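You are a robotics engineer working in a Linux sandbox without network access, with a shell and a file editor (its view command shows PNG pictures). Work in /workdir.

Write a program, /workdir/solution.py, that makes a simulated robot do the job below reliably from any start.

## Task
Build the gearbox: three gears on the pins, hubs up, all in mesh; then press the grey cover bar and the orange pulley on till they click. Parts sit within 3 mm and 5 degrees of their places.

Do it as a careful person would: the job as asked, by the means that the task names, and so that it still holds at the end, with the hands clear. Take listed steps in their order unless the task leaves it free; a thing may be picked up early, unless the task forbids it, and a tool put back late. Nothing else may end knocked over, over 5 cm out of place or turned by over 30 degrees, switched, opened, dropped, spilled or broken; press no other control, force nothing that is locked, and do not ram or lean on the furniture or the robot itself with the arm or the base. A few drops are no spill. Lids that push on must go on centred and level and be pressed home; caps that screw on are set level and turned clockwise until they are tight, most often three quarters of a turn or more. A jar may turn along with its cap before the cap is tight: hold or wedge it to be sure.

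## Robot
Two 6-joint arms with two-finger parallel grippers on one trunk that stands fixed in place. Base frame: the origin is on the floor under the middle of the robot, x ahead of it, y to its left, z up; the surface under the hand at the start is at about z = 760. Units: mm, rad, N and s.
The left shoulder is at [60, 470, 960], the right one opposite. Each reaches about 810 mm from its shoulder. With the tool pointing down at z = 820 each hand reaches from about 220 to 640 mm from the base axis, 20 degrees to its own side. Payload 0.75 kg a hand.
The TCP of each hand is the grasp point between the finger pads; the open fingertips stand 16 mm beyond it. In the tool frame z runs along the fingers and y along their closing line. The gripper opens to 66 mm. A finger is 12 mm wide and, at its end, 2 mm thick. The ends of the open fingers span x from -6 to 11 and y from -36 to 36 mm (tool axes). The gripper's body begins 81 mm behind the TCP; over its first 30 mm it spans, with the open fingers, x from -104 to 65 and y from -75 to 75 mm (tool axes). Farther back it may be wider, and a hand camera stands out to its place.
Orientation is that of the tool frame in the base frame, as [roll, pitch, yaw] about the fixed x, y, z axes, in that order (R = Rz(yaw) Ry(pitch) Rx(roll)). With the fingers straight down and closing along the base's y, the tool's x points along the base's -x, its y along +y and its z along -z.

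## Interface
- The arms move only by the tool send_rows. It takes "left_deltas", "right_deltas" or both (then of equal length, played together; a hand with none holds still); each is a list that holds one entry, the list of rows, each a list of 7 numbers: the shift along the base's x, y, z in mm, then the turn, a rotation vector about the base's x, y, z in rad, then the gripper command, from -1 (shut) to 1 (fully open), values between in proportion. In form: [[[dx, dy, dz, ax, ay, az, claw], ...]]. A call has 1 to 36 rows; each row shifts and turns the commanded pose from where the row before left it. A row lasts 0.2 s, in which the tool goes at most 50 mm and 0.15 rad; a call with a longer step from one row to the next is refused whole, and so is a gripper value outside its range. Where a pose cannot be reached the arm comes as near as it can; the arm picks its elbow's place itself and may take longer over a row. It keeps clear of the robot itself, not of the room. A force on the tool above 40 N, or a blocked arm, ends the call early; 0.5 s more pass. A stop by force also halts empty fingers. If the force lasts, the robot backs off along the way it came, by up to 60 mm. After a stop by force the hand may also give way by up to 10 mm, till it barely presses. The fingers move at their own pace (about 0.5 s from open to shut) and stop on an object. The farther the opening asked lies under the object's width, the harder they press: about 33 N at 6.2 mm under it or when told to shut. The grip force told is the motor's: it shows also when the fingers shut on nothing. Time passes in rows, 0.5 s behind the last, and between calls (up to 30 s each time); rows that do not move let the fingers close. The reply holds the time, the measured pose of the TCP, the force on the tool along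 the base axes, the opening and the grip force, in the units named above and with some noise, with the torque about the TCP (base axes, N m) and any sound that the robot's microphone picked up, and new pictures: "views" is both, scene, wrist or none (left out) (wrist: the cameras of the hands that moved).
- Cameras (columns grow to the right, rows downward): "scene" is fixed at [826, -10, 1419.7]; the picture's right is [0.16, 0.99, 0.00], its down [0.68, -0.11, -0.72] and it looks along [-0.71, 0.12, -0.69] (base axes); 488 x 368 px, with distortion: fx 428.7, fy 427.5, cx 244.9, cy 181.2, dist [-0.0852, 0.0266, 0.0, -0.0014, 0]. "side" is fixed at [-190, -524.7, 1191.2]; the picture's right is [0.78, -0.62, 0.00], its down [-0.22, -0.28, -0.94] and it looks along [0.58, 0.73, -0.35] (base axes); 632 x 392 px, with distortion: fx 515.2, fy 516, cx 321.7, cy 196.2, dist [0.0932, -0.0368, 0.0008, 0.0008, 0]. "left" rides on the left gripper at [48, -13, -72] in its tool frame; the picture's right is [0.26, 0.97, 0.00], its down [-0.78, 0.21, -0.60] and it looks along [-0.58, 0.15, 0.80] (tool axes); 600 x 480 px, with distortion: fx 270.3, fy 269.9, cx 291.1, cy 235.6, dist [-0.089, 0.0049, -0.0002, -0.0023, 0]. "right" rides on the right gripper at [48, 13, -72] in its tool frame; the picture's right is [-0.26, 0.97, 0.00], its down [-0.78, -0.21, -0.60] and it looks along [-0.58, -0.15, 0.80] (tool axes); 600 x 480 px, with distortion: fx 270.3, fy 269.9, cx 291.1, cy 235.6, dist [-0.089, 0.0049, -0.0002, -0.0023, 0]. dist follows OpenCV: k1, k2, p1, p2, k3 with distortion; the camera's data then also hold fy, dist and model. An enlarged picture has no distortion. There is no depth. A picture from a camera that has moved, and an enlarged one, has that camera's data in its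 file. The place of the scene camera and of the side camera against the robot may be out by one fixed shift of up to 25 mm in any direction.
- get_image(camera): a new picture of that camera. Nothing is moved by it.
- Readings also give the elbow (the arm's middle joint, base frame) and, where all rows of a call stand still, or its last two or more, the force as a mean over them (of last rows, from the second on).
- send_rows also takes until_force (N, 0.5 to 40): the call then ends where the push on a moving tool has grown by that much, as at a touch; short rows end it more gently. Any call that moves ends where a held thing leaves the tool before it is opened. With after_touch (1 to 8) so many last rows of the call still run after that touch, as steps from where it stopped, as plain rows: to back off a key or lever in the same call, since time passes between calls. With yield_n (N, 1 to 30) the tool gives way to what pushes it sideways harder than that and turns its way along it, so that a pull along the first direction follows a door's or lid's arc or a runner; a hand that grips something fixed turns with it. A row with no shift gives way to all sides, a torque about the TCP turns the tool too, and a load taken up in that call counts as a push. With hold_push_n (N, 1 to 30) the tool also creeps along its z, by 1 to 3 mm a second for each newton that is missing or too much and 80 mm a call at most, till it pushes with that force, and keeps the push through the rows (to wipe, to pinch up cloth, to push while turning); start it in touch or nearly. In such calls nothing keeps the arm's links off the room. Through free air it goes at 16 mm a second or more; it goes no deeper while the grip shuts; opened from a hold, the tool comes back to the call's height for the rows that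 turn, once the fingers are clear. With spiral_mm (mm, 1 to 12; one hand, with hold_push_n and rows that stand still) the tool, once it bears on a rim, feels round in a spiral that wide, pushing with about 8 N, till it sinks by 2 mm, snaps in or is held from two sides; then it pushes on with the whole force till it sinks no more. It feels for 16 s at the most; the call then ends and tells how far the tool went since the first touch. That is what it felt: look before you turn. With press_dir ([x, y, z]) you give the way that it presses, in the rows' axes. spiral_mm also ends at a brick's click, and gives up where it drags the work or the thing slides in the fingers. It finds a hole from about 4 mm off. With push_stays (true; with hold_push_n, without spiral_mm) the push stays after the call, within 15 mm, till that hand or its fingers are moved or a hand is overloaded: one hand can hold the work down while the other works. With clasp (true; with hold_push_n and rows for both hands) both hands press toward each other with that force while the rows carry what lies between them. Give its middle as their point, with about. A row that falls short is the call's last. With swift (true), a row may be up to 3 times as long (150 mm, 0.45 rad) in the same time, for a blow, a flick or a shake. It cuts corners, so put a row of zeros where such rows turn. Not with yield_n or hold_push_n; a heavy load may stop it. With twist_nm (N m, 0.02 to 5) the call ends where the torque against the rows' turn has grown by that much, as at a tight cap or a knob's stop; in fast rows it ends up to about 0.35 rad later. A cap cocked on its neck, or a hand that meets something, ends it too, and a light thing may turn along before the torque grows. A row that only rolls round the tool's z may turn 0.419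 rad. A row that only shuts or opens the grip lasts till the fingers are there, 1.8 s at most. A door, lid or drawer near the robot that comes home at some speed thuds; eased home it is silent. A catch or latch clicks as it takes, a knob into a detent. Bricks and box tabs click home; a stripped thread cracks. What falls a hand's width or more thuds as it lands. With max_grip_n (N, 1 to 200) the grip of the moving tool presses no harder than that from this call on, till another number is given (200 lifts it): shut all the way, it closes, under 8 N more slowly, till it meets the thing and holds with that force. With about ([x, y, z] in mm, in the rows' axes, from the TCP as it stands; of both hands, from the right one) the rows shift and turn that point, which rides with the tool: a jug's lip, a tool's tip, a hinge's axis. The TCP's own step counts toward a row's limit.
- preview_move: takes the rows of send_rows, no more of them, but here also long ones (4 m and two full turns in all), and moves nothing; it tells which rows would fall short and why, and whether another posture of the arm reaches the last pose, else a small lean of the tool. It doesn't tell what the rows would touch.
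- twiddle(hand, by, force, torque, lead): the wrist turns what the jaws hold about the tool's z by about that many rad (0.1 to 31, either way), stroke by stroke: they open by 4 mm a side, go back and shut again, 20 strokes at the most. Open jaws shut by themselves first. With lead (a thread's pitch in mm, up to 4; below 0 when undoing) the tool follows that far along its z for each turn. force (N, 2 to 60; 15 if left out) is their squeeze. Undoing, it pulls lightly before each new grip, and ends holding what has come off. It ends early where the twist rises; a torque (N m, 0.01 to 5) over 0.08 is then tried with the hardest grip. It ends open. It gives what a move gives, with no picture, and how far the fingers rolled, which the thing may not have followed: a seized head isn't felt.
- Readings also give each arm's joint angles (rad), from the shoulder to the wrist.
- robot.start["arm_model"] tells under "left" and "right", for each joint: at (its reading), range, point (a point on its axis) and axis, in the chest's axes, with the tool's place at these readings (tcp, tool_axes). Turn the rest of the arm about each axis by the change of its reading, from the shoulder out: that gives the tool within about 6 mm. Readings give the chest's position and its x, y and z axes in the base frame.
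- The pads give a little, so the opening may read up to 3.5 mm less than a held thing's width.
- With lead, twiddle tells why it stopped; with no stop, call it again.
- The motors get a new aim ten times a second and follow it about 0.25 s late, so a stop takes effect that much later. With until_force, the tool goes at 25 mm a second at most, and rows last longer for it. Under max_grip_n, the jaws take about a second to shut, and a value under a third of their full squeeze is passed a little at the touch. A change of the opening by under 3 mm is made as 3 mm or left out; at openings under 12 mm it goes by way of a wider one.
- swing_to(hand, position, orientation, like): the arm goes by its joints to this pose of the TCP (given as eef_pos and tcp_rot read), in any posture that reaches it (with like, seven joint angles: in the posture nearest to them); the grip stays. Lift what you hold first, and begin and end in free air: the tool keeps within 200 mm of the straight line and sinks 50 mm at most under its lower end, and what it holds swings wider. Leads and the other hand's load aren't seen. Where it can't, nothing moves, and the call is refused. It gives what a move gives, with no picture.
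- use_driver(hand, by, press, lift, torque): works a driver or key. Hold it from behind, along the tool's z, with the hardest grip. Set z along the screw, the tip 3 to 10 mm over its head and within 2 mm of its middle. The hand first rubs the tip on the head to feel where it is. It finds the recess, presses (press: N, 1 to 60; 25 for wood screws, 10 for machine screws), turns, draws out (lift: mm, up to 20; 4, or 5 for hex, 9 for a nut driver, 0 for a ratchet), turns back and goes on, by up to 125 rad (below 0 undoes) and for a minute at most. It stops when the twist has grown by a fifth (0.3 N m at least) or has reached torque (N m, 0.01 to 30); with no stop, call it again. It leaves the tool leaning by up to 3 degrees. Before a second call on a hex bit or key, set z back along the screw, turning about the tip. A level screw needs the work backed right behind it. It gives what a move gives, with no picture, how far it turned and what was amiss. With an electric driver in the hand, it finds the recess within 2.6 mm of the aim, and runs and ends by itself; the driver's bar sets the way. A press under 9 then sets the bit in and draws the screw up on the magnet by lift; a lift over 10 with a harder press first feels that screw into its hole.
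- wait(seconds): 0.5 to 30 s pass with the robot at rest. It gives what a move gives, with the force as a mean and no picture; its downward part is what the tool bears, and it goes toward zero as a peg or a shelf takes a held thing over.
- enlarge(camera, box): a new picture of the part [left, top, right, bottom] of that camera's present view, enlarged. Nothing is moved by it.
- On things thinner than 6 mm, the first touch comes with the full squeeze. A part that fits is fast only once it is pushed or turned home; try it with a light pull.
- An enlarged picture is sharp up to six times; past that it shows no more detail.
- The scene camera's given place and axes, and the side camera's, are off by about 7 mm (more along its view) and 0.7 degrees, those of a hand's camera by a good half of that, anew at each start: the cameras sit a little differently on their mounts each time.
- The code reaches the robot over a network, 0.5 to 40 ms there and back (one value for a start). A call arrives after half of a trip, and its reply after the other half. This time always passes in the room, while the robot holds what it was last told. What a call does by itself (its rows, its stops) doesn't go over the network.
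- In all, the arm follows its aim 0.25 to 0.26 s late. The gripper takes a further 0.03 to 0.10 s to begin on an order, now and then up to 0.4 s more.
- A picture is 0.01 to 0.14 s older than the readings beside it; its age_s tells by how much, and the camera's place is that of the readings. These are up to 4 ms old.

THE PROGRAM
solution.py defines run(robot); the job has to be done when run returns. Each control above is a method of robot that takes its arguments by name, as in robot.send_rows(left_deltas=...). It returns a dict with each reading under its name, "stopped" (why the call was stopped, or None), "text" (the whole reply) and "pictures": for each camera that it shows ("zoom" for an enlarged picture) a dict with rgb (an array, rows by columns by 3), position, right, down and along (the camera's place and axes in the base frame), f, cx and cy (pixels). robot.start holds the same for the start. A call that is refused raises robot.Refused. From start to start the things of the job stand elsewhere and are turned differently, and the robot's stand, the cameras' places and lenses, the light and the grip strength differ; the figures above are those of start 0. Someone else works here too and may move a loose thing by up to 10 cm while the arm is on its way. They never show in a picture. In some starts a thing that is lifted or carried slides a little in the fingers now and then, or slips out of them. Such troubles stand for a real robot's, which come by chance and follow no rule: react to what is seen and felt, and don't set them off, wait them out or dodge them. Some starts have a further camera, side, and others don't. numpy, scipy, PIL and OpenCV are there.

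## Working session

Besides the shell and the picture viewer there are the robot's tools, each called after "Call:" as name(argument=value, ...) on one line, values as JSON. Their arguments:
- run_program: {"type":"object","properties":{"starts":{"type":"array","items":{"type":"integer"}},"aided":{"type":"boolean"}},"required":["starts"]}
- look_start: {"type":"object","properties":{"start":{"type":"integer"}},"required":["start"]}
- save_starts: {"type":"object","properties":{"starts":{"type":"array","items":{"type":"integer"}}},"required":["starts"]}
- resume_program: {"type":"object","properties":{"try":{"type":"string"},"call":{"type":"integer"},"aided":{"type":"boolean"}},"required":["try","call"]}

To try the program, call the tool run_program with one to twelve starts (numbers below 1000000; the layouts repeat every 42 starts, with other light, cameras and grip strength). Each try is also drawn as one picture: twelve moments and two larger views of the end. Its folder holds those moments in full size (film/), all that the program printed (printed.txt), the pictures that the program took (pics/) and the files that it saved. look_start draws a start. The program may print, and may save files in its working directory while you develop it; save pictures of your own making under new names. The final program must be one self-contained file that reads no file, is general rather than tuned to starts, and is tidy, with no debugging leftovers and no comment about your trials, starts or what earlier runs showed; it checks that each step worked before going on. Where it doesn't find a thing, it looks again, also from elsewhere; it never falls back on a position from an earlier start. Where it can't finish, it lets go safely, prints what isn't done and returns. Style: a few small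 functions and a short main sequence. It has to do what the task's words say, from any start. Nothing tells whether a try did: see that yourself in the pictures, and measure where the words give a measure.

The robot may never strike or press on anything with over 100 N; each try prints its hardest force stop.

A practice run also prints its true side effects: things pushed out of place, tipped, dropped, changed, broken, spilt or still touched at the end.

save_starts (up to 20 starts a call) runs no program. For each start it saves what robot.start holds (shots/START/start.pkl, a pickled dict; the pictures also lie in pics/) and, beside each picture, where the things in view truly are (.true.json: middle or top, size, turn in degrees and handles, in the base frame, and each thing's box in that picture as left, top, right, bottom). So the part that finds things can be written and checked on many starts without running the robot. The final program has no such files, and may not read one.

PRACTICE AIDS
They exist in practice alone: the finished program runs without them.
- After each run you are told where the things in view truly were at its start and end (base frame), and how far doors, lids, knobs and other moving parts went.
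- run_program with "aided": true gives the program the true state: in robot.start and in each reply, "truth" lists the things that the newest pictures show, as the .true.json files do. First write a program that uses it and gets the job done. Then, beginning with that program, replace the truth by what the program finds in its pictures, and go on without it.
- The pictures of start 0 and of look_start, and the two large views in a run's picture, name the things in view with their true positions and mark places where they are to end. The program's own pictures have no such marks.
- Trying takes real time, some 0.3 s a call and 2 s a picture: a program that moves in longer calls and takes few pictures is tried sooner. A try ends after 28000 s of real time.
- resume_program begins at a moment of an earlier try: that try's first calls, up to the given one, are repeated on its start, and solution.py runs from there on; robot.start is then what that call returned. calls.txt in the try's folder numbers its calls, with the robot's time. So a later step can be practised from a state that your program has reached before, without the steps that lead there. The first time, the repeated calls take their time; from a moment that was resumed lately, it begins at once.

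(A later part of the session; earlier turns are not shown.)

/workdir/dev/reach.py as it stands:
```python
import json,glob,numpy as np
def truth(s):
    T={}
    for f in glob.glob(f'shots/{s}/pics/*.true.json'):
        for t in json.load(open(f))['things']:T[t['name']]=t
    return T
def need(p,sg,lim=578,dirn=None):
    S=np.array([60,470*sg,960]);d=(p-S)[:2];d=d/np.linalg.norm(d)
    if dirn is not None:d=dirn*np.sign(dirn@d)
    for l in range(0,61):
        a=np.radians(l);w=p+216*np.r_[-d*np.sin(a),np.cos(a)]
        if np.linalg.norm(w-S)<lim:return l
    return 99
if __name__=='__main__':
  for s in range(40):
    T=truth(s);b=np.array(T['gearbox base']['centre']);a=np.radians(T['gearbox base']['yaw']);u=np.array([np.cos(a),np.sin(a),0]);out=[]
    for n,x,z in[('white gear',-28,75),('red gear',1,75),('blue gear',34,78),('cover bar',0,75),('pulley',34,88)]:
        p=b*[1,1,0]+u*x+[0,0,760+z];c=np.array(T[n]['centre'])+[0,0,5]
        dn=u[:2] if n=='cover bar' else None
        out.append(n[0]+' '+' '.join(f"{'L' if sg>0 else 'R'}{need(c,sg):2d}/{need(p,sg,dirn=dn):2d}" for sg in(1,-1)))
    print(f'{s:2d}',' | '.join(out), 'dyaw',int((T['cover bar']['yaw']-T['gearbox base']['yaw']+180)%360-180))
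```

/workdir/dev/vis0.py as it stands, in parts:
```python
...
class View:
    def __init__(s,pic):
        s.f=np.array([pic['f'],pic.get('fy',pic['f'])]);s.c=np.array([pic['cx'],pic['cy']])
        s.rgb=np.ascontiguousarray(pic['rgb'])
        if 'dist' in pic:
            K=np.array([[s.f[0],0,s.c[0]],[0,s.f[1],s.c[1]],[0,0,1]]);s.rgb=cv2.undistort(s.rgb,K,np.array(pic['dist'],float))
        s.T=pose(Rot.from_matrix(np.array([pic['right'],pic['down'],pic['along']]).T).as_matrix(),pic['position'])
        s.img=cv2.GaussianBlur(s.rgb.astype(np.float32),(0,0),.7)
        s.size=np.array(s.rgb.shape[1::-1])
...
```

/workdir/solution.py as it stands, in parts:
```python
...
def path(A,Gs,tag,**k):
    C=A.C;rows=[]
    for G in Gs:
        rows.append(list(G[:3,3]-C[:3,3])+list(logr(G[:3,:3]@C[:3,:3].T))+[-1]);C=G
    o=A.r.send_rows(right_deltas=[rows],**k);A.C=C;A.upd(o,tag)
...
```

```bash
cd /workdir; python3 dev/reach.py; python3 - <<'E'
import sys;sys.path.insert(0,'dev')
from reach import *
for s in range(40):
    T=truth(s);print(s,*[f"{n[0]}({T[n]['centre'][0]:.0f},{T[n]['centre'][1]:.0f}"+(f",{T[n]['yaw']:.0f})" if n[0] in 'gc' else ')') for n in('gearbox base','white gear','red gear','blue gear','cover bar','pulley')])
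E
```

```text
 0 w L20/ 0 R 0/ 4 | r L 0/ 0 R46/ 0 | b L 0/ 0 R99/ 0 | c L 0/ 0 R 1/ 0 | p L35/ 1 R 0/ 0 dyaw 16
 1 w L 0/ 0 R99/38 | r L 0/ 0 R22/31 | b L 0/ 0 R 0/24 | c L29/ 0 R 0/45 | p L26/ 0 R15/25 dyaw -68
 2 w L38/ 0 R 0/ 5 | r L 0/ 5 R41/ 0 | b L 0/12 R27/ 0 | c L 3/ 5 R 0/ 0 | p L55/13 R 0/ 0 dyaw 161
 3 w L44/ 0 R 2/10 | r L21/ 0 R 0/ 2 | b L 0/ 0 R48/ 0 | c L 0/ 0 R99/ 3 | p L 7/ 0 R21/ 0 dyaw 33
 4 w L99/ 0 R 0/ 0 | r L 0/ 5 R60/ 0 | b L52/12 R 0/ 0 | c L11/ 5 R 0/ 0 | p L 0/13 R19/ 0 dyaw 2
 5 w L99/ 1 R 0/ 0 | r L 0/ 7 R20/ 0 | b L 0/15 R32/ 0 | c L 0/ 8 R 0/ 0 | p L48/15 R 0/ 0 dyaw -13
 6 w L14/ 0 R 0/14 | r L42/ 0 R 0/ 9 | b L 0/ 0 R55/ 4 | c L 0/ 0 R 0/15 | p L99/ 0 R 0/ 5 dyaw 150
 7 w L99/ 5 R 0/ 0 | r L 0/11 R39/ 0 | b L 0/18 R99/ 0 | c L 0/13 R 0/ 0 | p L42/19 R 0/ 0 dyaw -164
 8 w L34/ 0 R 0/23 | r L99/ 0 R 0/19 | b L 0/ 0 R39/15 | c L 0/ 0 R 0/43 | p L27/ 0 R 0/15 dyaw -110
 9 w L51/ 9 R 0/21 | r L 0/16 R32/17 | b L99/24 R 0/12 | c L 9/17 R 0/36 | p L99/24 R 0/13 dyaw -26
10 w L 0/29 R 0/ 4 | r L 0/36 R99/ 0 | b L 0/45 R99/ 0 | c L 0/48 R19/ 0 | p L 0/45 R38/ 0 dyaw -5
11 w L45/ 0 R 0/ 0 | r L 0/ 0 R43/ 0 | b L 0/ 8 R41/ 0 | c L 0/ 0 R 0/ 0 | p L 0/ 8 R25/ 0 dyaw 6
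12 w L99/14 R 0/19 | r L 0/19 R35/12 | b L 0/25 R99/ 5 | c L11/32 R 0/15 | p L99/26 R 0/ 6 dyaw 0
13 w L22/ 0 R 0/ 3 | r L 0/ 0 R99/ 0 | b L 0/ 4 R44/ 0 | c L 0/ 0 R 0/ 0 | p L40/ 4 R 0/ 0 dyaw -175
14 w L99/16 R 0/ 8 | r L 0/12 R38/15 | b L 0/ 7 R99/23 | c L 6/22 R 0/17 | p L57/ 8 R 4/24 dyaw -158
15 w L 0/ 5 R13/ 0 | r L 0/11 R43/ 0 | b L 0/19 R53/ 0 | c L 1/13 R 0/ 0 | p L99/19 R 0/ 0 dyaw 14
16 w L36/ 0 R 0/ 6 | r L 0/ 3 R35/ 0 | b L 0/10 R47/ 0 | c L 0/ 3 R 1/ 0 | p L46/10 R 0/ 0 dyaw 4
17 w L 0/21 R15/ 1 | r L 0/27 R99/ 0 | b L 1/34 R26/ 0 | c L 7/40 R 0/ 0 | p L17/35 R36/ 0 dyaw 20
18 w L 6/ 0 R18/ 8 | r L24/ 0 R 0/ 2 | b L 0/ 6 R40/ 0 | c L 0/ 0 R 0/ 2 | p L56/ 7 R 0/ 0 dyaw 0
19 w L53/ 2 R 0/22 | r L 0/ 7 R42/15 | b L 0/12 R99/ 7 | c L 0/10 R 0/17 | p L57/13 R 0/ 8 dyaw 21
20 w L59/31 R 0/ 0 | r L 6/24 R19/ 0 | b L 0/17 R20/ 0 | c L 0/30 R99/ 0 | p L99/17 R 0/ 0 dyaw -133
21 w L99/10 R 0/16 | r L 0/17 R99/10 | b L 0/24 R27/ 4 | c L25/21 R 0/15 | p L99/24 R 1/ 5 dyaw 16
22 w L48/ 2 R13/24 | r L 0/ 8 R55/18 | b L 0/15 R99/12 | c L10/ 9 R 0/26 | p L 9/15 R46/13 dyaw 4
23 w L99/16 R 0/15 | r L 0/22 R99/ 9 | b L 0/29 R20/ 2 | c L 0/32 R 0/12 | p L99/29 R 0/ 3 dyaw 8
24 w L99/30 R 0/ 7 | r L 0/22 R38/ 9 | b L 0/13 R99/12 | c L 1/22 R 0/38 | p L99/14 R 0/13 dyaw 154
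25 w L36/ 0 R 0/12 | r L 0/ 0 R99/ 6 | b L 0/ 2 R99/ 0 | c L49/ 0 R 0/ 8 | p L 4/ 2 R22/ 0 dyaw 108
26 w L20/11 R 0/11 | r L 0/17 R49/ 5 | b L 0/25 R27/ 0 | c L 0/22 R99/ 7 | p L99/25 R 0/ 0 dyaw -121
27 w L 9/ 0 R 0/43 | r L35/ 0 R 0/51 | b L14/ 0 R 5/99 | c L 0/ 0 R 0/99 | p L43/ 0 R 1/99 dyaw -175
28 w L 0/35 R30/ 0 | r L 0/41 R99/ 0 | b L19/49 R24/ 0 | c L 0/99 R41/ 0 | p L 7/49 R10/ 0 dyaw 107
29 w L55/13 R 0/21 | r L 0/18 R99/15 | b L 0/24 R99/ 8 | c L 0/26 R20/20 | p L99/25 R 0/ 9 dyaw -13
30 w L27/ 3 R 0/28 | r L99/ 0 R 0/35 | b L 0/ 0 R99/44 | c L 0/ 0 R27/44 | p L 4/ 0 R 0/44 dyaw 12
31 w L44/21 R 0/17 | r L 0/15 R38/22 | b L 0/ 9 R99/29 | c L19/21 R 0/32 | p L99/ 9 R 4/29 dyaw 155
32 w L40/ 0 R 0/ 3 | r L 0/ 0 R55/ 0 | b L 0/ 0 R21/ 0 | c L 0/ 0 R 0/ 0 | p L 5/ 1 R 4/ 0 dyaw 2
33 w L99/ 8 R 0/25 | r L38/11 R 0/18 | b L 0/16 R99/10 | c L 0/24 R 0/20 | p L 0/16 R56/10 dyaw 23
34 w L99/ 6 R 0/ 0 | r L 0/12 R17/ 0 | b L 0/20 R41/ 0 | c L 5/14 R 0/ 0 | p L 0/20 R 0/ 0 dyaw 7
35 w L99/ 2 R 0/ 0 | r L 0/ 9 R15/ 0 | b L 0/17 R32/ 0 | c L 0/10 R 0/ 0 | p L50/18 R 0/ 0 dyaw -9
36 w L99/27 R 0/ 0 | r L 0/19 R14/ 0 | b L 0/11 R41/ 0 | c L 0/21 R 0/ 0 | p L15/12 R 0/ 0 dyaw 172
37 w L99/41 R 8/ 0 | r L 0/34 R99/ 0 | b L 0/26 R31/ 0 | c L 7/45 R 0/ 0 | p L99/26 R 0/ 0 dyaw 177
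38 w L 6/ 0 R 4/ 0 | r L 0/ 2 R25/ 0 | b L 0/10 R56/ 0 | c L 0/ 2 R 0/ 0 | p L45/11 R 0/ 0 dyaw -2
39 w L41/ 6 R 0/ 0 | r L 0/14 R15/ 0 | b L 0/23 R29/ 0 | c L 0/14 R50/ 0 | p L99/23 R 0/ 0 dyaw 61
0 g(349,6,-108) w(283,-140) r(411,170) b(408,276) c(255,77,-92) p(433,-122)
1 g(448,96,-85) w(377,301) r(353,117) b(317,23) c(362,-139,-153) p(510,-28)
2 g(394,-11,-83) w(403,-151) r(441,140) b(362,132) c(258,-83,78) p(322,-233)
3 g(367,21,-108) w(509,-100) r(352,-115) b(403,182) c(505,159,-75) p(476,33)
4 g(375,-24,-88) w(319,-261) r(458,176) b(425,-180) c(294,-101,-86) p(298,129)
5 g(335,-58,-92) w(320,-246) r(347,115) b(279,184) c(248,47,-105) p(445,-158)
6 g(375,47,-71) w(341,-90) r(453,-134) b(385,208) c(262,-11,79) p(397,-215)
7 g(393,-41,-90) w(339,-285) r(456,123) b(392,220) c(278,48,106) p(317,-204)
8 g(402,73,-180) w(318,-177) r(460,-182) b(339,187) c(259,40,70) p(413,-103)
9 g(480,3,-74) w(450,-161) r(358,153) b(422,-237) c(359,-60,-100) p(526,-227)
10 g(481,-90,-88) w(324,-41) r(470,206) b(430,334) c(382,89,-93) p(467,110)
11 g(358,-13,-82) w(426,-161) r(431,151) b(335,192) c(261,4,-76) p(456,67)
12 g(477,-17,-99) w(372,-275) r(354,165) b(524,181) c(375,-60,-99) p(463,-205)
13 g(358,-1,-98) w(290,-146) r(421,203) b(326,207) c(254,-26,87) p(373,-174)
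14 g(464,8,75) w(449,-233) r(389,160) b(476,205) c(362,-47,-83) p(533,-118)
15 g(379,-51,-90) w(318,97) r(443,144) b(359,216) c(294,-58,-76) p(462,-178)
16 g(389,-7,-95) w(478,-94) r(474,96) b(404,177) c(313,51,-91) p(378,-189)
17 g(446,-78,-97) w(397,64) r(430,200) b(469,63) c(349,-59,-77) p(538,45)
18 g(381,8,-87) w(466,30) r(457,-63) b(374,173) c(294,37,-87) p(408,-196)
19 g(448,21,-101) w(496,-136) r(368,182) b(449,263) c(343,13,-80) p(384,-210)
20 g(414,-87,156) w(383,-215) r(467,34) b(361,107) c(478,205,23) p(480,-187)
21 g(464,-15,-86) w(459,-232) r(454,209) b(368,129) c(364,-125,-70) p(552,-164)
22 g(461,28,-86) w(548,-81) r(418,189) b(546,182) c(372,-60,-82) p(535,86)
23 g(475,-32,-94) w(553,-194) r(497,179) b(360,106) c(344,-32,-86) p(457,-200)
24 g(476,-32,118) w(559,-190) r(465,111) b(477,184) c(371,-19,-88) p(478,-231)
25 g(380,28,-84) w(489,-86) r(427,213) b(313,252) c(353,-207,24) p(468,44)
26 g(450,-30,-90) w(357,-107) r(497,126) b(382,122) c(471,225,149) p(403,-232)
27 g(425,179,95) w(364,-59) r(405,-139) b(451,-22) c(293,50,-80) p(505,-101)
28 g(414,-152,-13) w(459,87) r(430,208) b(517,11) c(348,186,94) p(444,7)
29 g(481,-7,-93) w(366,-216) r(511,143) b(522,237) c(380,95,-106) p(498,-151)
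30 g(476,89,86) w(355,-138) r(516,-147) b(390,292) c(357,134,98) p(340,-52)
31 g(493,18,92) w(461,-135) r(377,165) b(507,159) c(365,-101,-113) p(555,-146)
32 g(342,8,-94) w(405,-156) r(459,166) b(249,155) c(252,-18,-92) p(421,-4)
33 g(471,18,-108) w(504,-207) r(401,-152) b(481,220) c(359,16,-85) p(490,147)
34 g(385,-51,-91) w(302,-256) r(363,94) b(329,197) c(300,-74,-84) p(283,48)
35 g(350,-58,-84) w(305,-258) r(337,98) b(454,99) c(251,-7,-93) p(436,-168)
36 g(338,-110,99) w(267,-299) r(383,70) b(325,198) c(252,44,-89) p(243,-136)
37 g(457,-99,89) w(548,-113) r(459,212) b(459,89) c(371,-47,-94) p(438,-225)
38 g(334,-37,-86) w(423,-4) r(414,94) b(375,215) c(243,29,-88) p(436,-153)
39 g(370,-67,-65) w(290,-211) r(369,81) b(458,84) c(379,197,-4) p(365,-281)
```

```bash
mkdir -p /workdir/src && cd /workdir && cat > src/a_geo.py <<'E'
"""Builds the gearbox: three gears on their pins, then the cover bar and the pulley pressed on.

Every pose is a 4x4 matrix in mm. A part's frame lies in the middle of its underside; a hand's
frame lies between its fingertips. Poses are measured by fitting edge models to the pictures.
"""
import itertools

import cv2
import numpy as np
from numpy.linalg import inv, norm
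from scipy.spatial import ConvexHull
from scipy.spatial.transform import Rotation

TABLE = 760.0
UP = np.array([0.0, 0.0, 1.0])


class Trouble(Exception):
    """A step did not work out."""


# ---------------------------------------------------------------- geometry

def unit(v):
    return v / (norm(v, axis=-1, keepdims=True) + 1e-12)


def pose(shift=(0, 0, 0), turn=(0, 0, 0)):
    """The pose with this position and this rotation vector."""
    T = np.eye(4)
    T[:3, :3] = cv2.Rodrigues(np.array(turn, float))[0]
    T[:3, 3] = shift
    return T


def flat(x=0.0, y=0.0, z=0.0, yaw=0.0):
    return pose((x, y, z), (0, 0, yaw))


def about(point, turn):
    return pose(point, turn) @ pose(-np.asarray(point))


def apply(T, points):
    return np.asarray(points, float) @ T[:3, :3].T + T[:3, 3]


def turn_of(T):
    return Rotation.from_matrix(T[:3, :3]).as_rotvec()


def yaw_of(T):
    return np.arctan2(T[1, 0], T[0, 0])


def tilt_of(T):
    return np.arccos(np.clip(T[2, 2], -1, 1))


def wrap(angle, period=2 * np.pi):
    return (angle + period / 2) % period - period / 2


class Solid:
    """A convex body, given by its corners."""

    def __init__(self, corners):
        self.corners = np.array(corners, float)
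        self.planes = np.unique(ConvexHull(self.corners).equations.round(6), axis=0)

    def distance(self, points):
        return (points @ self.planes[:, :3].T + self.planes[:, 3]).max(-1)

    def hides(self, eye, points, margin):
        a = self.planes[:, :3] @ eye + self.planes[:, 3] - margin
        b = points @ self.planes[:, :3].T + self.planes[:, 3] - margin
        t = a / (a - b + 1e-12)
        enter = np.where(a > 0, np.where(b > 0, 2, t), 0).max(-1)
        return enter < np.where((a <= 0) & (b > 0), t, 1).min(-1)


def cylinder(x, r, z0, z1):
    a = np.arange(20) * np.pi / 10
    return Solid([(x + r * np.cos(t), r * np.sin(t), z) for t in a for z in (z0, z1)])


def block(xs, ys, zs):
    return Solid(list(itertools.product(xs, ys, zs)))


def hidden(eye, points, bodies, margin):
    """Which points lie behind one of the bodies, each a pair of a pose and its solids."""
    out = np.zeros(points.shape[:-1], bool)
    for T, solids in bodies:
        local_eye, local = apply(inv(T), eye), apply(inv(T), points)
        for solid in solids:
            out |= solid.hides(local_eye, local, margin)
    return out


E
cat > src/b_shapes.py <<'E'
# ---------------------------------------------------------------- edge models
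# An edge point is a row of: place, direction, outward normal, and the cue, which is the way
# that the colour inside differs from the colour outside (zero where any difference will do).

ANY, LIGHT, DARK = np.zeros(3), np.ones(3) / 3, -np.ones(3) / 3
BRASS = np.array([0.6, 0.3, -0.9])


def edge_rows(points, directions, normals, cue):
    return np.hstack(np.broadcast_arrays(points, directions, normals, cue))


def ring(x, z, r, cue, y=0.0):
    a = np.linspace(0, 2 * np.pi, max(14, int(6 * r)), endpoint=False)
    normals = np.c_[np.cos(a), np.sin(a), 0 * a]
    return edge_rows([x, y, z] + r * normals, np.cross(UP, normals), normals, cue)


def line(start, end, normal, cue, gap=1.5):
    start, end = np.array(start, float), np.array(end, float)
    n = max(2, int(norm(end - start) / gap))
    points = start + (np.arange(n)[:, None] + 0.5) / n * (end - start)
    return edge_rows(points, unit(end - start), np.array(normal, float), cue)


def flanks(eye, start, end, r, cue, facing=(), gap=1.5):
    """The outline of a rod as seen from the eye; of a rounded edge, the side that is open."""
    axis = unit(np.subtract(end, start))
    sight = eye - start - axis * ((eye - start) @ axis)
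    near = min(r / norm(sight), 1)
    rows = [np.zeros((0, 12))]
    for side in (1, -1):
        n = unit(sight) * near + side * np.cross(axis, unit(sight)) * np.sqrt(1 - near ** 2)
        if all(n @ np.array(f) > 0 for f in facing):
            rows.append(line(start + r * n, end + r * n, n, cue, gap))
    return np.vstack(rows)


def tooth_outline(count):
    """Corners of a toothed wheel of module 1, as complex numbers."""
    root, tip = count / 2 - 1.1 + 0.9j, count / 2 + 1 + 0.41j
    tooth = np.array([np.conj(root), np.conj(tip), tip, root])
    return (tooth * np.exp(2j * np.pi * np.arange(count) / count)[:, None]).ravel()


def teeth(count, z, cue):
    corners = tooth_outline(count)
    sides = np.roll(corners, -1) - corners
    side = np.repeat(np.arange(len(corners)), np.tile([2, 1, 2, 1], count))
    p = corners[side] + sides[side] * np.tile([0.3, 0.7, 0.5, 0.3, 0.7, 0.5], count)
    directions = unit(np.c_[sides.real, sides.imag, 0 * sides.real])[side]
    return edge_rows(np.c_[p.real, p.imag, z + 0 * p.real], directions, np.cross(directions, UP), cue)


class Shape:
    """What is known of a thing: `tint` is how its colour stands out from the bench, `face` the
    height of its broad top, `seat` its place on the base and `grip` the width it is held by."""
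    teeth = 0
    round = True

    def __init__(self, name, tint, face, solids, seat=None, grip=None):
        self.name, self.tint, self.face, self.solids = name, np.array(tint), face, solids
        self.seat, self.grip = seat, grip
        self.corners = np.vstack([solid.corners for solid in solids])
        self.radius = norm(self.corners[:, :2], axis=1).max()


class Gear(Shape):
    def __init__(self, name, tint, count, x, z, shaft=False):
        hub = [cylinder(0, 6, 5, 20), cylinder(0, 4.45, 20, 32)] if shaft else [cylinder(0, 8, 5, 16)]
        solids = [cylinder(0, count / 2, 0, 5)] + hub
        super().__init__(name, tint, 5, solids, flat(x, 0, z), 12 if shaft else 14)
        self.teeth, self.shaft = count, shaft
        self.rim = teeth(count, 5, self.tint)

    def edges(self, eye):
        if self.shaft:
            return np.vstack([self.rim, flanks(eye, (0, 0, 6), (0, 0, 20), 6, ANY),
                              flanks(eye, (0, 0, 22), (0, 0, 31), 4.45, ANY), ring(0, 33, 3.5, ANY)])
        return np.vstack([self.rim, ring(0, 16, 2.25, DARK)])


class Pulley(Shape):
    def edges(self, eye):
        return np.vstack([ring(0, 12, 17, ANY), ring(0, 12, 4.74, ANY), ring(0, 0, 17, ANY)])


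class Bar(Shape):
    round = False
    holes = ((-71, 3.03), (-28, 2.16), (1, 2.16), (34, 6.4), (72, 3.03))

    def edges(self, eye):
        rows = [ring(x, 8, r, ANY) for x, r in self.holes]
        for s in (1, -1):
            rows += [line((-80, 12 * s, 8), (80, 12 * s, 8), (0, s, 0), ANY, 3),
                     line((80 * s, -12, 8), (80 * s, 12, 8), (s, 0, 0), ANY)]
        return np.vstack(rows)


class Base(Shape):
    round = False
    pins = ((-28, 32), (1, 39), (34, 46))
    posts = (-71, 72)

    def __init__(self):
        solids = [block((-82, 82), (-34, 34), (0, 29)), cylinder(-52, 7, 30, 37.5)]
        for x, collar in self.pins:
            solids += [cylinder(x, 2, collar, 62), cylinder(x, 4.85, 30, collar - 0.4)]
        for x in self.posts:
            solids += [cylinder(x, 5, 30, 56), cylinder(x, 2.95, 56, 67)]
        super().__init__('base', DARK * 1.5, 30, solids)

    def edges(self, eye):
        rows = []
        for x, collar in self.pins:
            foot, top = ring(x, 30, 4.85, BRASS), ring(x, collar - 0.4, 4.85, BRASS)
            towards = (foot[:, 6:9] * (eye - foot[:, :3])).sum(1) > 0
            rows += [foot[towards], top[~towards], ring(x, 63.2, 1.2, LIGHT),
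                     flanks(eye, (x, 0, collar + 1), (x, 0, 60), 2, ANY),
                     flanks(eye, (x, 0, 30.3), (x, 0, collar - 0.7), 4.85, BRASS)]
        for x in self.posts:
            rows += [flanks(eye, (x, 0, 31), (x, 0, 54.5), 5, ANY), flanks(eye, (x, 0, 58), (x, 0, 65), 2.95, ANY)]
        for s in (1, -1):
            rows += [flanks(eye, (-80, 32 * s, 27), (80, 32 * s, 27), 3, DARK, [(0, s, 0), UP], 3.5),
                     flanks(eye, (80 * s, -32, 27), (80 * s, 32, 27), 3, DARK, [(s, 0, 0), UP], 3)]
            for t in (1, -1):
                rows += [ring(75 * s, 30.45, 2.2, LIGHT, 28 * t),
                         flanks(eye, (80 * s, 32 * t, 6), (80 * s, 32 * t, 27), 3, DARK, [(s, 0, 0), (0, t, 0)], 2)]
        return np.vstack(rows)


BASE = Base()
WHITE = Gear('white gear', (-0.6, 0, 1.6), 36, -28, 32)
RED = Gear('red gear', (0.8, -0.8, 0), 44, 1, 39)
BLUE = Gear('blue gear', (-0.7, 0, 0.7), 52, 34, 46, shaft=True)
BAR = Bar('cover bar', (-1.5, 0, 1.7), 8, [block((-80, 80), (-12, 12), (0, 8))], flat(0, 0, 58), 24)
PULLEY = Pulley('pulley', (0.5, 0.3, -0.8), 12, [cylinder(0, 17, 0, 12)], flat(34, 0, 66), 34)
PARTS = (WHITE, RED, BLUE, BAR, PULLEY)


def fingers(width):
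    """The two fingers as solids in the hand's frame."""
    half = width / 2
    return [Solid([(x, s * (half + y), -t) for t in (0, 62)
                   for x in (-5 - 0.4 * t, 5 + 0.22 * t) for y in (0, 1.6 + 0.45 * t)]) for s in (1, -1)]


def finger_edges(eye, width):
    rows = []
    for s in (1, -1):
        y = s * width / 2
        rows.append(line((5, y + 1.6 * s, 0), (10, y + 12.35 * s, -25), (0, s, 0), DARK))
        if s * (y - eye[1]) > 6:
            rows += [line((-5, y, 0), (-14.25, y + 2.5 * s, -25), (-0.3, -s, 0), DARK),
                     line((-4.9, y, 0), (4.9, y, 0), (0, -s, 0), DARK, 1)]
    return np.vstack(rows)


E
cat > src/c_vision.py <<'E'
# ---------------------------------------------------------------- vision

class View:
    """One picture without distortion, its camera's pose and the bodies that stand in the way."""

    def __init__(self, picture, fix=np.eye(4), blockers=()):
        self.f = np.array([picture['f'], picture.get('fy', picture['f'])])
        self.c = np.array([picture['cx'], picture['cy']])
        rgb = np.ascontiguousarray(picture['rgb'])
        if 'dist' in picture:
            K = np.array([[self.f[0], 0, self.c[0]], [0, self.f[1], self.c[1]], [0, 0, 1]])
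            rgb = cv2.undistort(rgb, K, np.array(picture['dist'], float))
        self.image = cv2.GaussianBlur(rgb.astype(np.float32), (0, 0), 0.7)
        self.size = np.array(rgb.shape[1::-1])
        axes = Rotation.from_matrix(np.array([picture[k] for k in ('right', 'down', 'along')]).T)
        self.pose = fix @ pose(picture['position'], axes.as_rotvec())
        self.eye, self.blockers = self.pose[:3, 3], list(blockers)

    def pixels(self, points):
        local = apply(inv(self.pose), points)
        return local[..., :2] / np.maximum(local[..., 2:], 1) * self.f + self.c

    def colours(self, pixels):
        grid = pixels.reshape(len(pixels), -1, 2).clip(-9, 9999).astype(np.float32)
        found = cv2.remap(self.image, grid, None, cv2.INTER_LINEAR, borderMode=cv2.BORDER_REPLICATE)
        return found.reshape(pixels.shape[:-1] + (3,))

    def shows(self, points):
        pixels = self.pixels(points)
        inside = ((pixels > 3) & (pixels < self.size - 4)).all(-1)
        return inside & ~hidden(self.eye, points, self.blockers, 0.8)

    def grain(self, point):
        """The size of a pixel at this point, in mm."""
        return max(apply(inv(self.pose), point)[2], 20) / self.f[0]


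def scan(view, shape, T, span, step, guesses, outlines, count=1):
    """Slides the shape's outline in each guessed pose over the plane of its top face, within
    span of T, and returns the best matches as pairs of score and pose."""
    plane = T @ flat(z=shape.face)
    eye = apply(inv(plane), view.eye)
    half = int((1.2 * shape.radius + (0.5 if shape.teeth and step < 1 else 25)) / step)
    reach = (np.broadcast_to(span, 2) / step).astype(int)
    x, y = np.meshgrid(*[np.arange(-r - half, r + half + 1) * step for r in reach])
    points = apply(plane, np.dstack([x, y, 0 * x]))
    tint = np.log(view.colours(view.pixels(points)) + 30) @ shape.tint
    slope = np.array(np.gradient(cv2.GaussianBlur(tint, (0, 0), 1.0)))
    slope *= cv2.erode(view.shows(points).astype(np.uint8), np.ones((3, 3))) / (norm(slope, axis=0) + 0.03)
    inflow = -(np.gradient(slope[0], axis=0) + np.gradient(slope[1], axis=1)).astype(np.float32)
    best, which = -np.ones(2 * reach[::-1] + 1), np.zeros(2 * reach[::-1] + 1, int)
    for i, guess in enumerate(guesses):
        mask = np.zeros((2 * half + 1, 2 * half + 1), np.uint8)
        for corners in outlines:
            ray = apply(inv(plane) @ guess, corners) - eye
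            polygon = (((eye - ray * eye[2] / ray[:, 2:])[:, :2] / step + half) * 16).astype(np.int32)
            convex = np.ptp(corners[:, 2]) > 0
            cv2.fillPoly(mask, [cv2.convexHull(polygon) if convex else polygon], 255, cv2.LINE_8, 4)
        mask = cv2.GaussianBlur(mask.astype(np.float32) / 255, (0, 0), 0.6)
        score = cv2.matchTemplate(inflow, mask, cv2.TM_CCORR) / (norm(np.gradient(mask), axis=0).sum() + 1)
        which[score > best] = i
        best = np.maximum(best, score)
    found = []
    for _ in range(count):
        row, col = np.unravel_index(best.argmax(), best.shape)
        shift = plane[:3, :2] @ ((col, row) - reach) * step
        found.append((best[row, col], pose(shift) @ guesses[which[row, col]]))
        gap = 8 if step > 1 else 3
        best[max(row - gap, 0):row + gap + 1, max(col - gap, 0):col + gap + 1] = -1
    return found


def variants(view, shape, T, yaws, depths, tilts=(0,)):
    """T turned, moved along the line of sight by fractions of its distance, and tilted."""
    centre = apply(T, (0, 0, shape.face))
    sight = centre - view.eye
    across = unit(np.cross(sight, T[:3, 2]))
    return [pose(sight * depth) @ about(centre, across * tilt) @ T @ flat(yaw=yaw)
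            for yaw in yaws for depth in depths for tilt in tilts]


def spot(view, shape, T, span, count=3):
    """Likely poses of a shape that lies on the bench within span of T, with their scores."""
    yaws = [0] if shape.round else np.arange(36) * np.pi / 36
    guesses = variants(view, shape, T, yaws, (-0.06, 0, 0.06))
    return scan(view, shape, T, span, 2.0 if shape.round else 3.0, guesses, [s.corners for s in shape.solids], count)


def match(view, T, edges, reach):
    """For each edge point, the plane through the eye that holds the nearest like edge, and a weight."""
    points = apply(T, edges[:, :3])
    uv = view.pixels(points)
    along = unit(view.pixels(points + 0.1 * edges[:, 3:6] @ T[:3, :3].T) - uv)
    out = along[:, ::-1] * (1, -1)
    out *= np.sign(((view.pixels(points + 0.1 * edges[:, 6:9] @ T[:3, :3].T) - uv) * out).sum(1))[:, None]
    k = int(reach / view.grain(points.mean(0))) + 2
    steps = np.arange(-k - 2.0, k + 3)
    strip = uv[:, None, None] + steps[:, None, None] * out[:, None, None] + np.c_[[-1, 0, 1]] * along[:, None, None]
    profile = view.colours(strip).mean(2)
    change = (profile[:, :-2] - profile[:, 2:]) / (profile.mean((1, 2), keepdims=True) + 60)
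    cue = edges[:, None, 9:]
    answer = np.where(cue.any(2), (change * cue).sum(2), norm(change, axis=2) / 1.7)
    i = (answer[:, 1:-1] * (1 - 0.5 * (steps[2:-2] / k) ** 2)).argmax(1)
    before, peak, after = (answer[np.arange(len(i)), i + d] for d in range(3))
    offset = i - k + np.clip(0.5 * (before - after) / np.minimum(before - 2 * peak + after, -1e-6), -0.5, 0.5)
    seen = (uv + offset[:, None] * out - view.c) / view.f
    planes = unit(np.c_[out, -(out * seen).sum(1)]) @ view.pose[:3, :3].T
    return planes, np.clip((peak - 0.015) / 0.05, 0, 1) * (peak >= np.maximum(before, after))


def fit(view, edges_of, T, reaches, solids=(), stiffness=0.02):
    """Draws the pose T onto the picture's edges. Returns it with the share of edges that agree."""
    first, quality = T, 0.0
    for reach in reaches:
        eye = apply(inv(T), view.eye)
        edges = edges_of(eye)
        edges = edges[view.shows(apply(T, edges[:, :3])) & ~hidden(eye, edges[:, :3], [(np.eye(4), solids)], -0.1)]
        if len(edges) < 30:
            return T, 0.0
        planes, weight = match(view, T, edges, reach)
        grain = view.grain(T[:3, 3])
        for _ in range(4):
            points = apply(T, edges[:, :3])
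            centre = points.mean(0)
            miss = (planes * (points - view.eye)).sum(1)
            w = weight / (1 + (miss / max(reach / 4, grain / 2)) ** 2)
            J = np.c_[np.cross(points - centre, planes) / 50, planes]
            hold = np.r_[[stiffness] * 3, [0.01] * 3]
            drift = np.r_[50 * turn_of(T @ inv(first)), 0, 0, 0]
            d = -np.linalg.solve(J.T @ (J * w[:, None]) + np.diag(hold), J.T @ (w * miss) + hold * drift)
            T = pose(d[3:]) @ about(centre, d[:3] / 50) @ T
        quality = np.mean((np.abs(miss) < 0.12 + 0.7 * grain) & (weight > 0.3))
    return T, quality


def track(view, shape, T, slack=1.0):
    """Refines a pose that is known to within slack (mm)."""
    reaches = [r for r in (10, 8, 6, 4, 3, 2, 1.5, 1) if r <= slack] + [0.7, 0.5, 0.3]
    return fit(view, shape.edges, T, reaches, shape.solids)


def measure(view, shape, T):
    """Refines a rough pose, which may be off by some mm and, for a long thing, end for end."""
    if shape.teeth:
        corners = tooth_outline(shape.teeth)
        outline = np.c_[corners.real, corners.imag, shape.face + 0 * corners.real]
        yaws = np.arange(4) * np.pi / 2 / shape.teeth
        guesses = variants(view, shape, T, yaws, np.arange(-0.09, 0.1, 0.03), (-0.06, 0, 0.06))
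        starts = [(G, 1) for _, G in scan(view, shape, T, 6, 0.35, guesses, [outline], 3)]
    elif shape.round:
        starts = [(G, 1.5) for _, G in scan(view, shape, T, 8, 0.6, variants(
            view, shape, T, [0], np.arange(-0.09, 0.1, 0.03), (-0.06, 0, 0.06)), [shape.corners], 2)]
    else:
        starts = [(T @ flat(yaw=yaw), slack) for yaw in (0, np.pi) for slack in (10, 4)]
    return max((track(view, shape, G, slack) for G, slack in starts), key=lambda result: result[1])


E
cat > dev/dbg.py <<'E'
import json,pickle,glob,time,sys
exec(open('/workdir/src/a_geo.py').read());exec(open('/workdir/src/b_shapes.py').read());exec(open('/workdir/src/c_vision.py').read())
np.set_printoptions(suppress=True,linewidth=200,precision=2)
NAMES={'gearbox base':BASE,'white gear':WHITE,'red gear':RED,'blue gear':BLUE,'cover bar':BAR,'pulley':PULLEY}
def loadpic(f):
    c=json.load(open(f.replace('.png','.json')));c['rgb']=cv2.imread(f)[:,:,::-1];return c
def truth(s):
    T={}
    for f in glob.glob(f'/workdir/shots/{s}/pics/*.true.json'):
        for t in json.load(open(f))['things']:
            if t['name'] in NAMES:T[NAMES[t['name']]]=flat(*t['centre'][:2],760,np.radians(t['yaw']))
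    return T
def draw(view,items,sc=1.5,text=''):
    im=cv2.resize(view.image[:,:,::-1].clip(0,255).astype(np.uint8),None,fx=sc,fy=sc,interpolation=cv2.INTER_CUBIC)
    def P(p):return tuple(int(x) for x in ((np.clip(p,-3000,3000)+.5)*sc-.5)*16)
    for T,sol in view.blockers:
        for s in sol:cv2.polylines(im,[cv2.convexHull(np.array([P(p) for p in view.pixels(apply(T,s.corners))]))],True,(255,255,0),1,cv2.LINE_AA,4)
    for sh,T in items:
        eye=apply(inv(T),view.eye);E=sh.edges(eye);E=E[view.shows(apply(T,E[:,:3]))&~hidden(eye,E[:,:3],[(np.eye(4),sh.solids)],-.1)]
        if len(E)==0:continue
        pl,w=match(view,T,E,.3);W=apply(T,E[:,:3]);ok=(np.abs((pl*(W-view.eye)).sum(1))<.12+.7*view.grain(T[:3,3]))&(w>.3)
        for p,o in zip(view.pixels(W),ok):cv2.circle(im,P(p),14,(0,255,0) if o else (255,0,255),-1,cv2.LINE_AA,4)
    cv2.putText(im,text,(4,16),0,.55,(0,255,255),1)
    return im
def sheet(ims,cols,f='/workdir/v/a.png'):
    H=max(i.shape[0] for i in ims);W=max(i.shape[1] for i in ims);L=[np.pad(i,((0,H-i.shape[0]),(0,W-i.shape[1]),(0,0))) for i in ims]
    while len(L)%cols:L.append(L[0]*0)
    cv2.imwrite(f,np.vstack([np.hstack(L[i:i+cols]) for i in range(0,len(L),cols)]))
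E
cat > dev/t1.py <<'E'
exec(open('/workdir/dev/dbg.py').read())
t0=time.time()
for s in range(40):
    st=pickle.load(open(f'shots/{s}/start.pkl','rb'));tr=truth(s);v=View(st['pictures']['scene']);row=f'{s:2d} '
    for sh in (BASE,)+PARTS:
        f=spot(v,sh,flat(400,0,TABLE),(210,380),4)
        d=[norm((T[:3,3]+(T[:3,3]-v.eye)*(TABLE-T[2,3])/(T[2,3]-v.eye[2])-tr[sh][:3,3])[:2]) for _,T in f];k=[i for i in range(4) if d[i]<45]
        row+=f'{sh.name[0]} '+(f'{k[0]} {f[k[0]][0]:.2f}/{f[1 if k[0]==0 else 0][0]:.2f} {d[k[0]]:2.0f}' if k else f'- ----/{f[0][0]:.2f} --')+' | '
    print(row)
print(time.time()-t0)
E
python3 dev/t1.py
```

```text
 0 b 0 0.80/0.53 13 | w 0 0.71/0.61  9 | r 0 0.76/0.58 23 | b 0 0.78/0.37 29 | c - ----/0.79 -- | p 0 0.71/0.59  7 | 
 1 b 0 0.77/0.57  6 | w 0 0.75/0.64 12 | r 0 0.72/0.50  1 | b 0 0.76/0.32  7 | c 0 0.70/0.53  7 | p 0 0.66/0.50  4 | 
 2 b 0 0.81/0.58 16 | w 0 0.74/0.65  7 | r 0 0.77/0.58 13 | b 0 0.79/0.43 17 | c - ----/0.78 -- | p 0 0.70/0.61 17 | 
 3 b 0 0.81/0.57 28 | w 0 0.72/0.70 27 | r 0 0.80/0.63 30 | b 0 0.75/0.37 21 | c 0 0.70/0.66 30 | p 0 0.75/0.63 23 | 
 4 b 0 0.76/0.60 36 | w 1 0.66/0.67 28 | r 0 0.75/0.58 40 | b 0 0.76/0.48 32 | c 0 0.71/0.66 28 | p 0 0.69/0.59 31 | 
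 5 b 0 0.79/0.67 18 | w 0 0.70/0.65 16 | r 0 0.74/0.54 20 | b 0 0.78/0.34 25 | c - ----/0.83 -- | p 0 0.66/0.55  8 | 
 6 b 0 0.74/0.51  9 | w 0 0.69/0.66 12 | r 0 0.76/0.58 24 | b 0 0.67/0.37  9 | c 0 0.63/0.56  5 | p 0 0.72/0.61 27 | 
 7 b 0 0.81/0.59 13 | w 0 0.74/0.64 16 | r 0 0.70/0.59  9 | b 0 0.76/0.32 13 | c - ----/0.77 -- | p 0 0.71/0.47 17 | 
 8 b 0 0.80/0.62 25 | w 0 0.72/0.66 25 | r 0 0.73/0.56 20 | b 0 0.74/0.35 23 | c - ----/0.78 -- | p 0 0.69/0.50 21 | 
 9 b 0 0.76/0.58 10 | w 0 0.70/0.60  1 | r 0 0.65/0.43 17 | b 0 0.73/0.42  3 | c 0 0.60/0.60 11 | p 0 0.58/0.46  2 | 
10 b 0 0.79/0.56 16 | w 0 0.73/0.59 21 | r 0 0.76/0.62 25 | b 0 0.74/0.42 10 | c 0 0.69/0.61 22 | p 0 0.72/0.58 13 | 
11 b 0 0.77/0.54 18 | w 1 0.71/0.72 14 | r 0 0.79/0.60 16 | b 0 0.81/0.37 23 | c 0 0.68/0.59 24 | p 0 0.75/0.67 12 | 
12 b 0 0.77/0.53 26 | w 0 0.68/0.55 14 | r 0 0.75/0.58 18 | b 0 0.76/0.31 11 | c 0 0.68/0.56 16 | p 0 0.69/0.57 12 | 
13 b 0 0.80/0.54  5 | w 0 0.73/0.53  9 | r 0 0.76/0.60 11 | b 0 0.78/0.27  9 | c 0 0.56/0.54  4 | p 0 0.73/0.61 12 | 
14 b 0 0.77/0.46  2 | w 0 0.73/0.55 16 | r 0 0.76/0.60 14 | b 0 0.70/0.31 15 | c 0 0.58/0.56 18 | p 0 0.71/0.61 17 | 
15 b 0 0.76/0.51  7 | w 0 0.73/0.67  6 | r 0 0.75/0.56  9 | b 0 0.75/0.44  8 | c 0 0.72/0.65 11 | p 0 0.68/0.60 20 | 
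16 b 0 0.67/0.51 15 | w 0 0.75/0.54 24 | r 0 0.71/0.60 26 | b 0 0.75/0.31 26 | c 0 0.65/0.53 28 | p 0 0.71/0.52 20 | 
17 b 0 0.79/0.57 19 | w 0 0.71/0.57 24 | r 0 0.71/0.57 27 | b 0 0.75/0.35 23 | c 0 0.63/0.58 19 | p 0 0.71/0.49 24 | 
18 b 0 0.79/0.55 11 | w 0 0.75/0.59 13 | r 0 0.74/0.58 11 | b 0 0.77/0.35 16 | c 0 0.65/0.56  9 | p 0 0.69/0.55  7 | 
19 b 0 0.83/0.68  3 | w 0 0.74/0.68  8 | r 0 0.79/0.58  8 | b 0 0.82/0.34 10 | c 0 0.66/0.52  6 | p 0 0.73/0.66 13 | 
20 b 0 0.80/0.61 15 | w 0 0.68/0.52 11 | r 0 0.74/0.60 17 | b 0 0.75/0.36 17 | c 0 0.68/0.51 19 | p 0 0.72/0.58 12 | 
21 b 0 0.81/0.55 12 | w 0 0.71/0.59  5 | r 0 0.75/0.58 22 | b 0 0.76/0.29 18 | c 0 0.66/0.55  8 | p 0 0.72/0.56  9 | 
22 b 0 0.82/0.58 16 | w 0 0.75/0.63 14 | r 0 0.77/0.63 11 | b 0 0.74/0.41  7 | c 0 0.70/0.62 15 | p 0 0.74/0.61  8 | 
23 b 0 0.80/0.59 27 | w 0 0.75/0.60 25 | r 0 0.72/0.59 12 | b 0 0.74/0.31 19 | c 0 0.60/0.57 22 | p 0 0.73/0.55 29 | 
24 b 0 0.77/0.55  6 | w 0 0.73/0.68 12 | r 0 0.74/0.54  9 | b 0 0.70/0.41 13 | c 1 0.67/0.67  3 | p 0 0.69/0.56 12 | 
25 b 0 0.82/0.53 32 | w 0 0.75/0.61 36 | r 0 0.77/0.62 29 | b 0 0.76/0.34 26 | c 0 0.67/0.57 37 | p 0 0.73/0.62 33 | 
26 b 0 0.81/0.56 16 | w 0 0.63/0.58 11 | r 0 0.68/0.58 17 | b 0 0.73/0.30 20 | c 0 0.68/0.62 22 | p 0 0.70/0.48  7 | 
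27 b 0 0.79/0.61 14 | w 0 0.72/0.66  6 | r 0 0.73/0.52  9 | b 0 0.77/0.34  4 | c 1 0.60/0.62  5 | p 0 0.67/0.51  9 | 
28 b 0 0.69/0.62 11 | w 0 0.68/0.60  8 | r 0 0.70/0.53  7 | b 0 0.73/0.27 10 | c 0 0.56/0.55  3 | p 0 0.65/0.48  8 | 
29 b 0 0.81/0.55 19 | w 0 0.68/0.49  9 | r 0 0.75/0.52 15 | b 0 0.77/0.32  7 | c 0 0.63/0.56  6 | p 0 0.64/0.58  9 | 
30 b 0 0.78/0.52 14 | w 0 0.68/0.57 23 | r 0 0.70/0.53 26 | b 0 0.72/0.31  5 | c 0 0.61/0.57 12 | p 0 0.67/0.47 16 | 
31 b 0 0.77/0.53 12 | w 0 0.72/0.62  4 | r 0 0.74/0.46 20 | b 0 0.76/0.30 20 | c 0 0.62/0.60  5 | p 0 0.57/0.55  6 | 
32 b 0 0.76/0.57 14 | w 0 0.72/0.69 13 | r 0 0.79/0.61 21 | b 0 0.74/0.36 22 | c 0 0.65/0.55 18 | p 0 0.73/0.64 14 | 
33 b 0 0.78/0.50  5 | w 0 0.72/0.59 15 | r 0 0.71/0.57 10 | b 0 0.75/0.33 14 | c 0 0.64/0.56 13 | p 0 0.71/0.49 15 | 
34 b 0 0.76/0.53  9 | w 0 0.73/0.59 17 | r 0 0.75/0.57 11 | b 0 0.77/0.35 12 | c 0 0.69/0.58 12 | p 0 0.69/0.58  6 | 
35 b 0 0.71/0.53  4 | w 0 0.73/0.60 22 | r 0 0.77/0.55  3 | b 0 0.76/0.38  4 | c - ----/0.71 -- | p 0 0.66/0.59 18 | 
36 b 0 0.78/0.55 38 | w 0 0.69/0.66 39 | r 0 0.80/0.61 36 | b 0 0.82/0.33 41 | c 0 0.64/0.55 42 | p 0 0.73/0.66 41 | 
37 b 0 0.65/0.57  5 | w 0 0.72/0.52 22 | r 0 0.74/0.55 18 | b 0 0.76/0.30 16 | c 0 0.64/0.58 17 | p 0 0.67/0.55 21 | 
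38 b 0 0.82/0.54 12 | w 0 0.73/0.60 18 | r 0 0.75/0.54 16 | b 0 0.77/0.31 18 | c 0 0.62/0.55 20 | p 0 0.68/0.57 17 | 
39 b 0 0.80/0.52 15 | w 0 0.70/0.61 17 | r 0 0.74/0.62 18 | b 0 0.75/0.27 15 | c 0 0.71/0.57 21 | p 0 0.74/0.52 19 | 
12.748566389083862
```

```bash
cd /workdir && cat > dev/t2.py <<'E'
exec(open('/workdir/dev/dbg.py').read())
tr=truth(0);ims=[]
for run,n,sh in [(4,1,BASE),(4,2,BASE),(4,3,WHITE),(4,4,WHITE),(4,5,WHITE),(4,6,RED),(4,7,RED),(4,8,BLUE),(4,9,BLUE),(4,10,BAR),(4,11,BAR),(4,12,PULLEY),(4,13,PULLEY),(4,14,PULLEY),(5,24,WHITE),(5,28,PULLEY),(5,33,BAR),(5,38,BLUE),(5,10,BASE),(5,19,BASE)]:
    v=View(loadpic(f'runs/00{run}_start0/pics/{n:03d}_zoom.png'));t0=time.time()
    sc,T=spot(v,sh,flat(*tr[sh][:3,3]),50,1)[0];t1=time.time();T2,q=measure(v,sh,T)
    print(run,n,sh.name,f'{sc:.2f} q {q:.2f}',T[:3,3]-tr[sh][:3,3],T2[:3,3]-tr[sh][:3,3],np.degrees(T2[:2,2]),f'{t1-t0:.2f} {time.time()-t1:.2f} grain {v.grain(T[:3,3]):.2f}')
    ims.append(cv2.resize(draw(v,[(sh,T2)],1,f'{n} {q:.2f}'),(400,320),interpolation=cv2.INTER_AREA))
sheet(ims,5)
E
python3 dev/t2.py
```

```text
4 1 base 0.80 q 0.85 [ 34.62 -12.96  37.78] [  5.32 -13.49   2.54] [-0.21  0.51] 0.14 0.37 grain 0.56
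4 2 base 0.79 q 0.80 [18.  3.  0.] [15.93 -0.39  3.43] [0.16 0.04] 0.13 0.36 grain 0.57
4 3 white gear 0.60 q 1.00 [-32.58 -21.8  -39.28] [  6.42 -13.81   4.45] [-0.33  0.44] 0.00 0.14 grain 0.13
4 4 white gear 0.67 q 1.00 [ 52.38  27.08 -25.57] [12.86 -4.25  5.98] [0.06 0.11] 0.00 0.14 grain 0.13
4 5 white gear 0.57 q 0.99 [ -6.62 -14.03 -17.17] [-5.13 -9.38  2.96] [1.04 0.47] 0.00 0.15 grain 0.12
4 6 red gear 0.64 q 0.45 [-20.9   -1.2  -39.28] [  9.45 -14.1    4.86] [ 2.33 -5.32] 0.01 0.18 grain 0.16
4 7 red gear 0.83 q 0.92 [20.  4.  0.] [13.06 -3.68  4.86] [0.08 0.14] 0.01 0.17 grain 0.14
4 8 blue gear 0.64 q 0.94 [-21.08   5.16 -39.28] [  7.21 -14.01   2.47] [-0.48  0.44] 0.01 0.21 grain 0.19
4 9 blue gear 0.85 q 0.73 [20.  6.  0.] [13.47 -3.32  4.21] [0.09 0.14] 0.01 0.22 grain 0.17
4 10 cover bar 0.44 q 1.00 [  0. -12.   0.] [  5.76 -13.35   2.34] [0.28 0.41] 0.09 0.12 grain 0.56
4 11 cover bar 0.41 q 0.98 [ 50.7   45.1  -25.39] [-149.75 -194.37  148.27] [38.62  0.12] 0.09 0.12 grain 0.57
4 12 pulley 0.60 q 0.98 [-21.58 -18.72 -38.86] [  5.3  -13.73   3.45] [-0.28  0.43] 0.00 0.06 grain 0.13
4 13 pulley 0.71 q 0.99 [ 57.38  28.16 -25.15] [14.02 -2.71  4.77] [0.05 0.14] 0.00 0.06 grain 0.12
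4 14 pulley 0.79 q 0.96 [  2.38  -2.94 -16.75] [-6.32 -0.45 -1.06] [1.14 0.67] 0.00 0.06 grain 0.12
5 24 white gear 0.38 q 0.16 [ 29.73   7.28 -10.08] [32.09 20.58  2.62] [1.01 3.61] 0.00 0.13 grain 0.52
5 28 pulley 0.73 q 0.92 [-3.92 -7.03 -8.37] [-5.55 -5.82  1.61] [0.76 1.98] 0.00 0.06 grain 0.13
5 33 cover bar 0.54 q 0.99 [ -2.86 -12.86  -8.53] [-3.69 -8.31 -0.7 ] [0.67 1.28] 0.08 0.10 grain 0.41
5 38 blue gear 0.00 q 0.00 [-57.67 -73.96   9.03] [ -70.01 -109.48   21.77] [0.72 3.36] 0.00 0.14 grain 0.06
5 10 base 0.72 q 0.81 [-6. -9.  0.] [-6.33 -7.76  0.33] [1.2  0.83] 0.12 0.38 grain 0.41
5 19 base 0.67 q 0.61 [-5.5  -1.76 -8.32] [-7.86 -3.73 -0.91] [1.28 0.72] 0.13 0.35 grain 0.53
```

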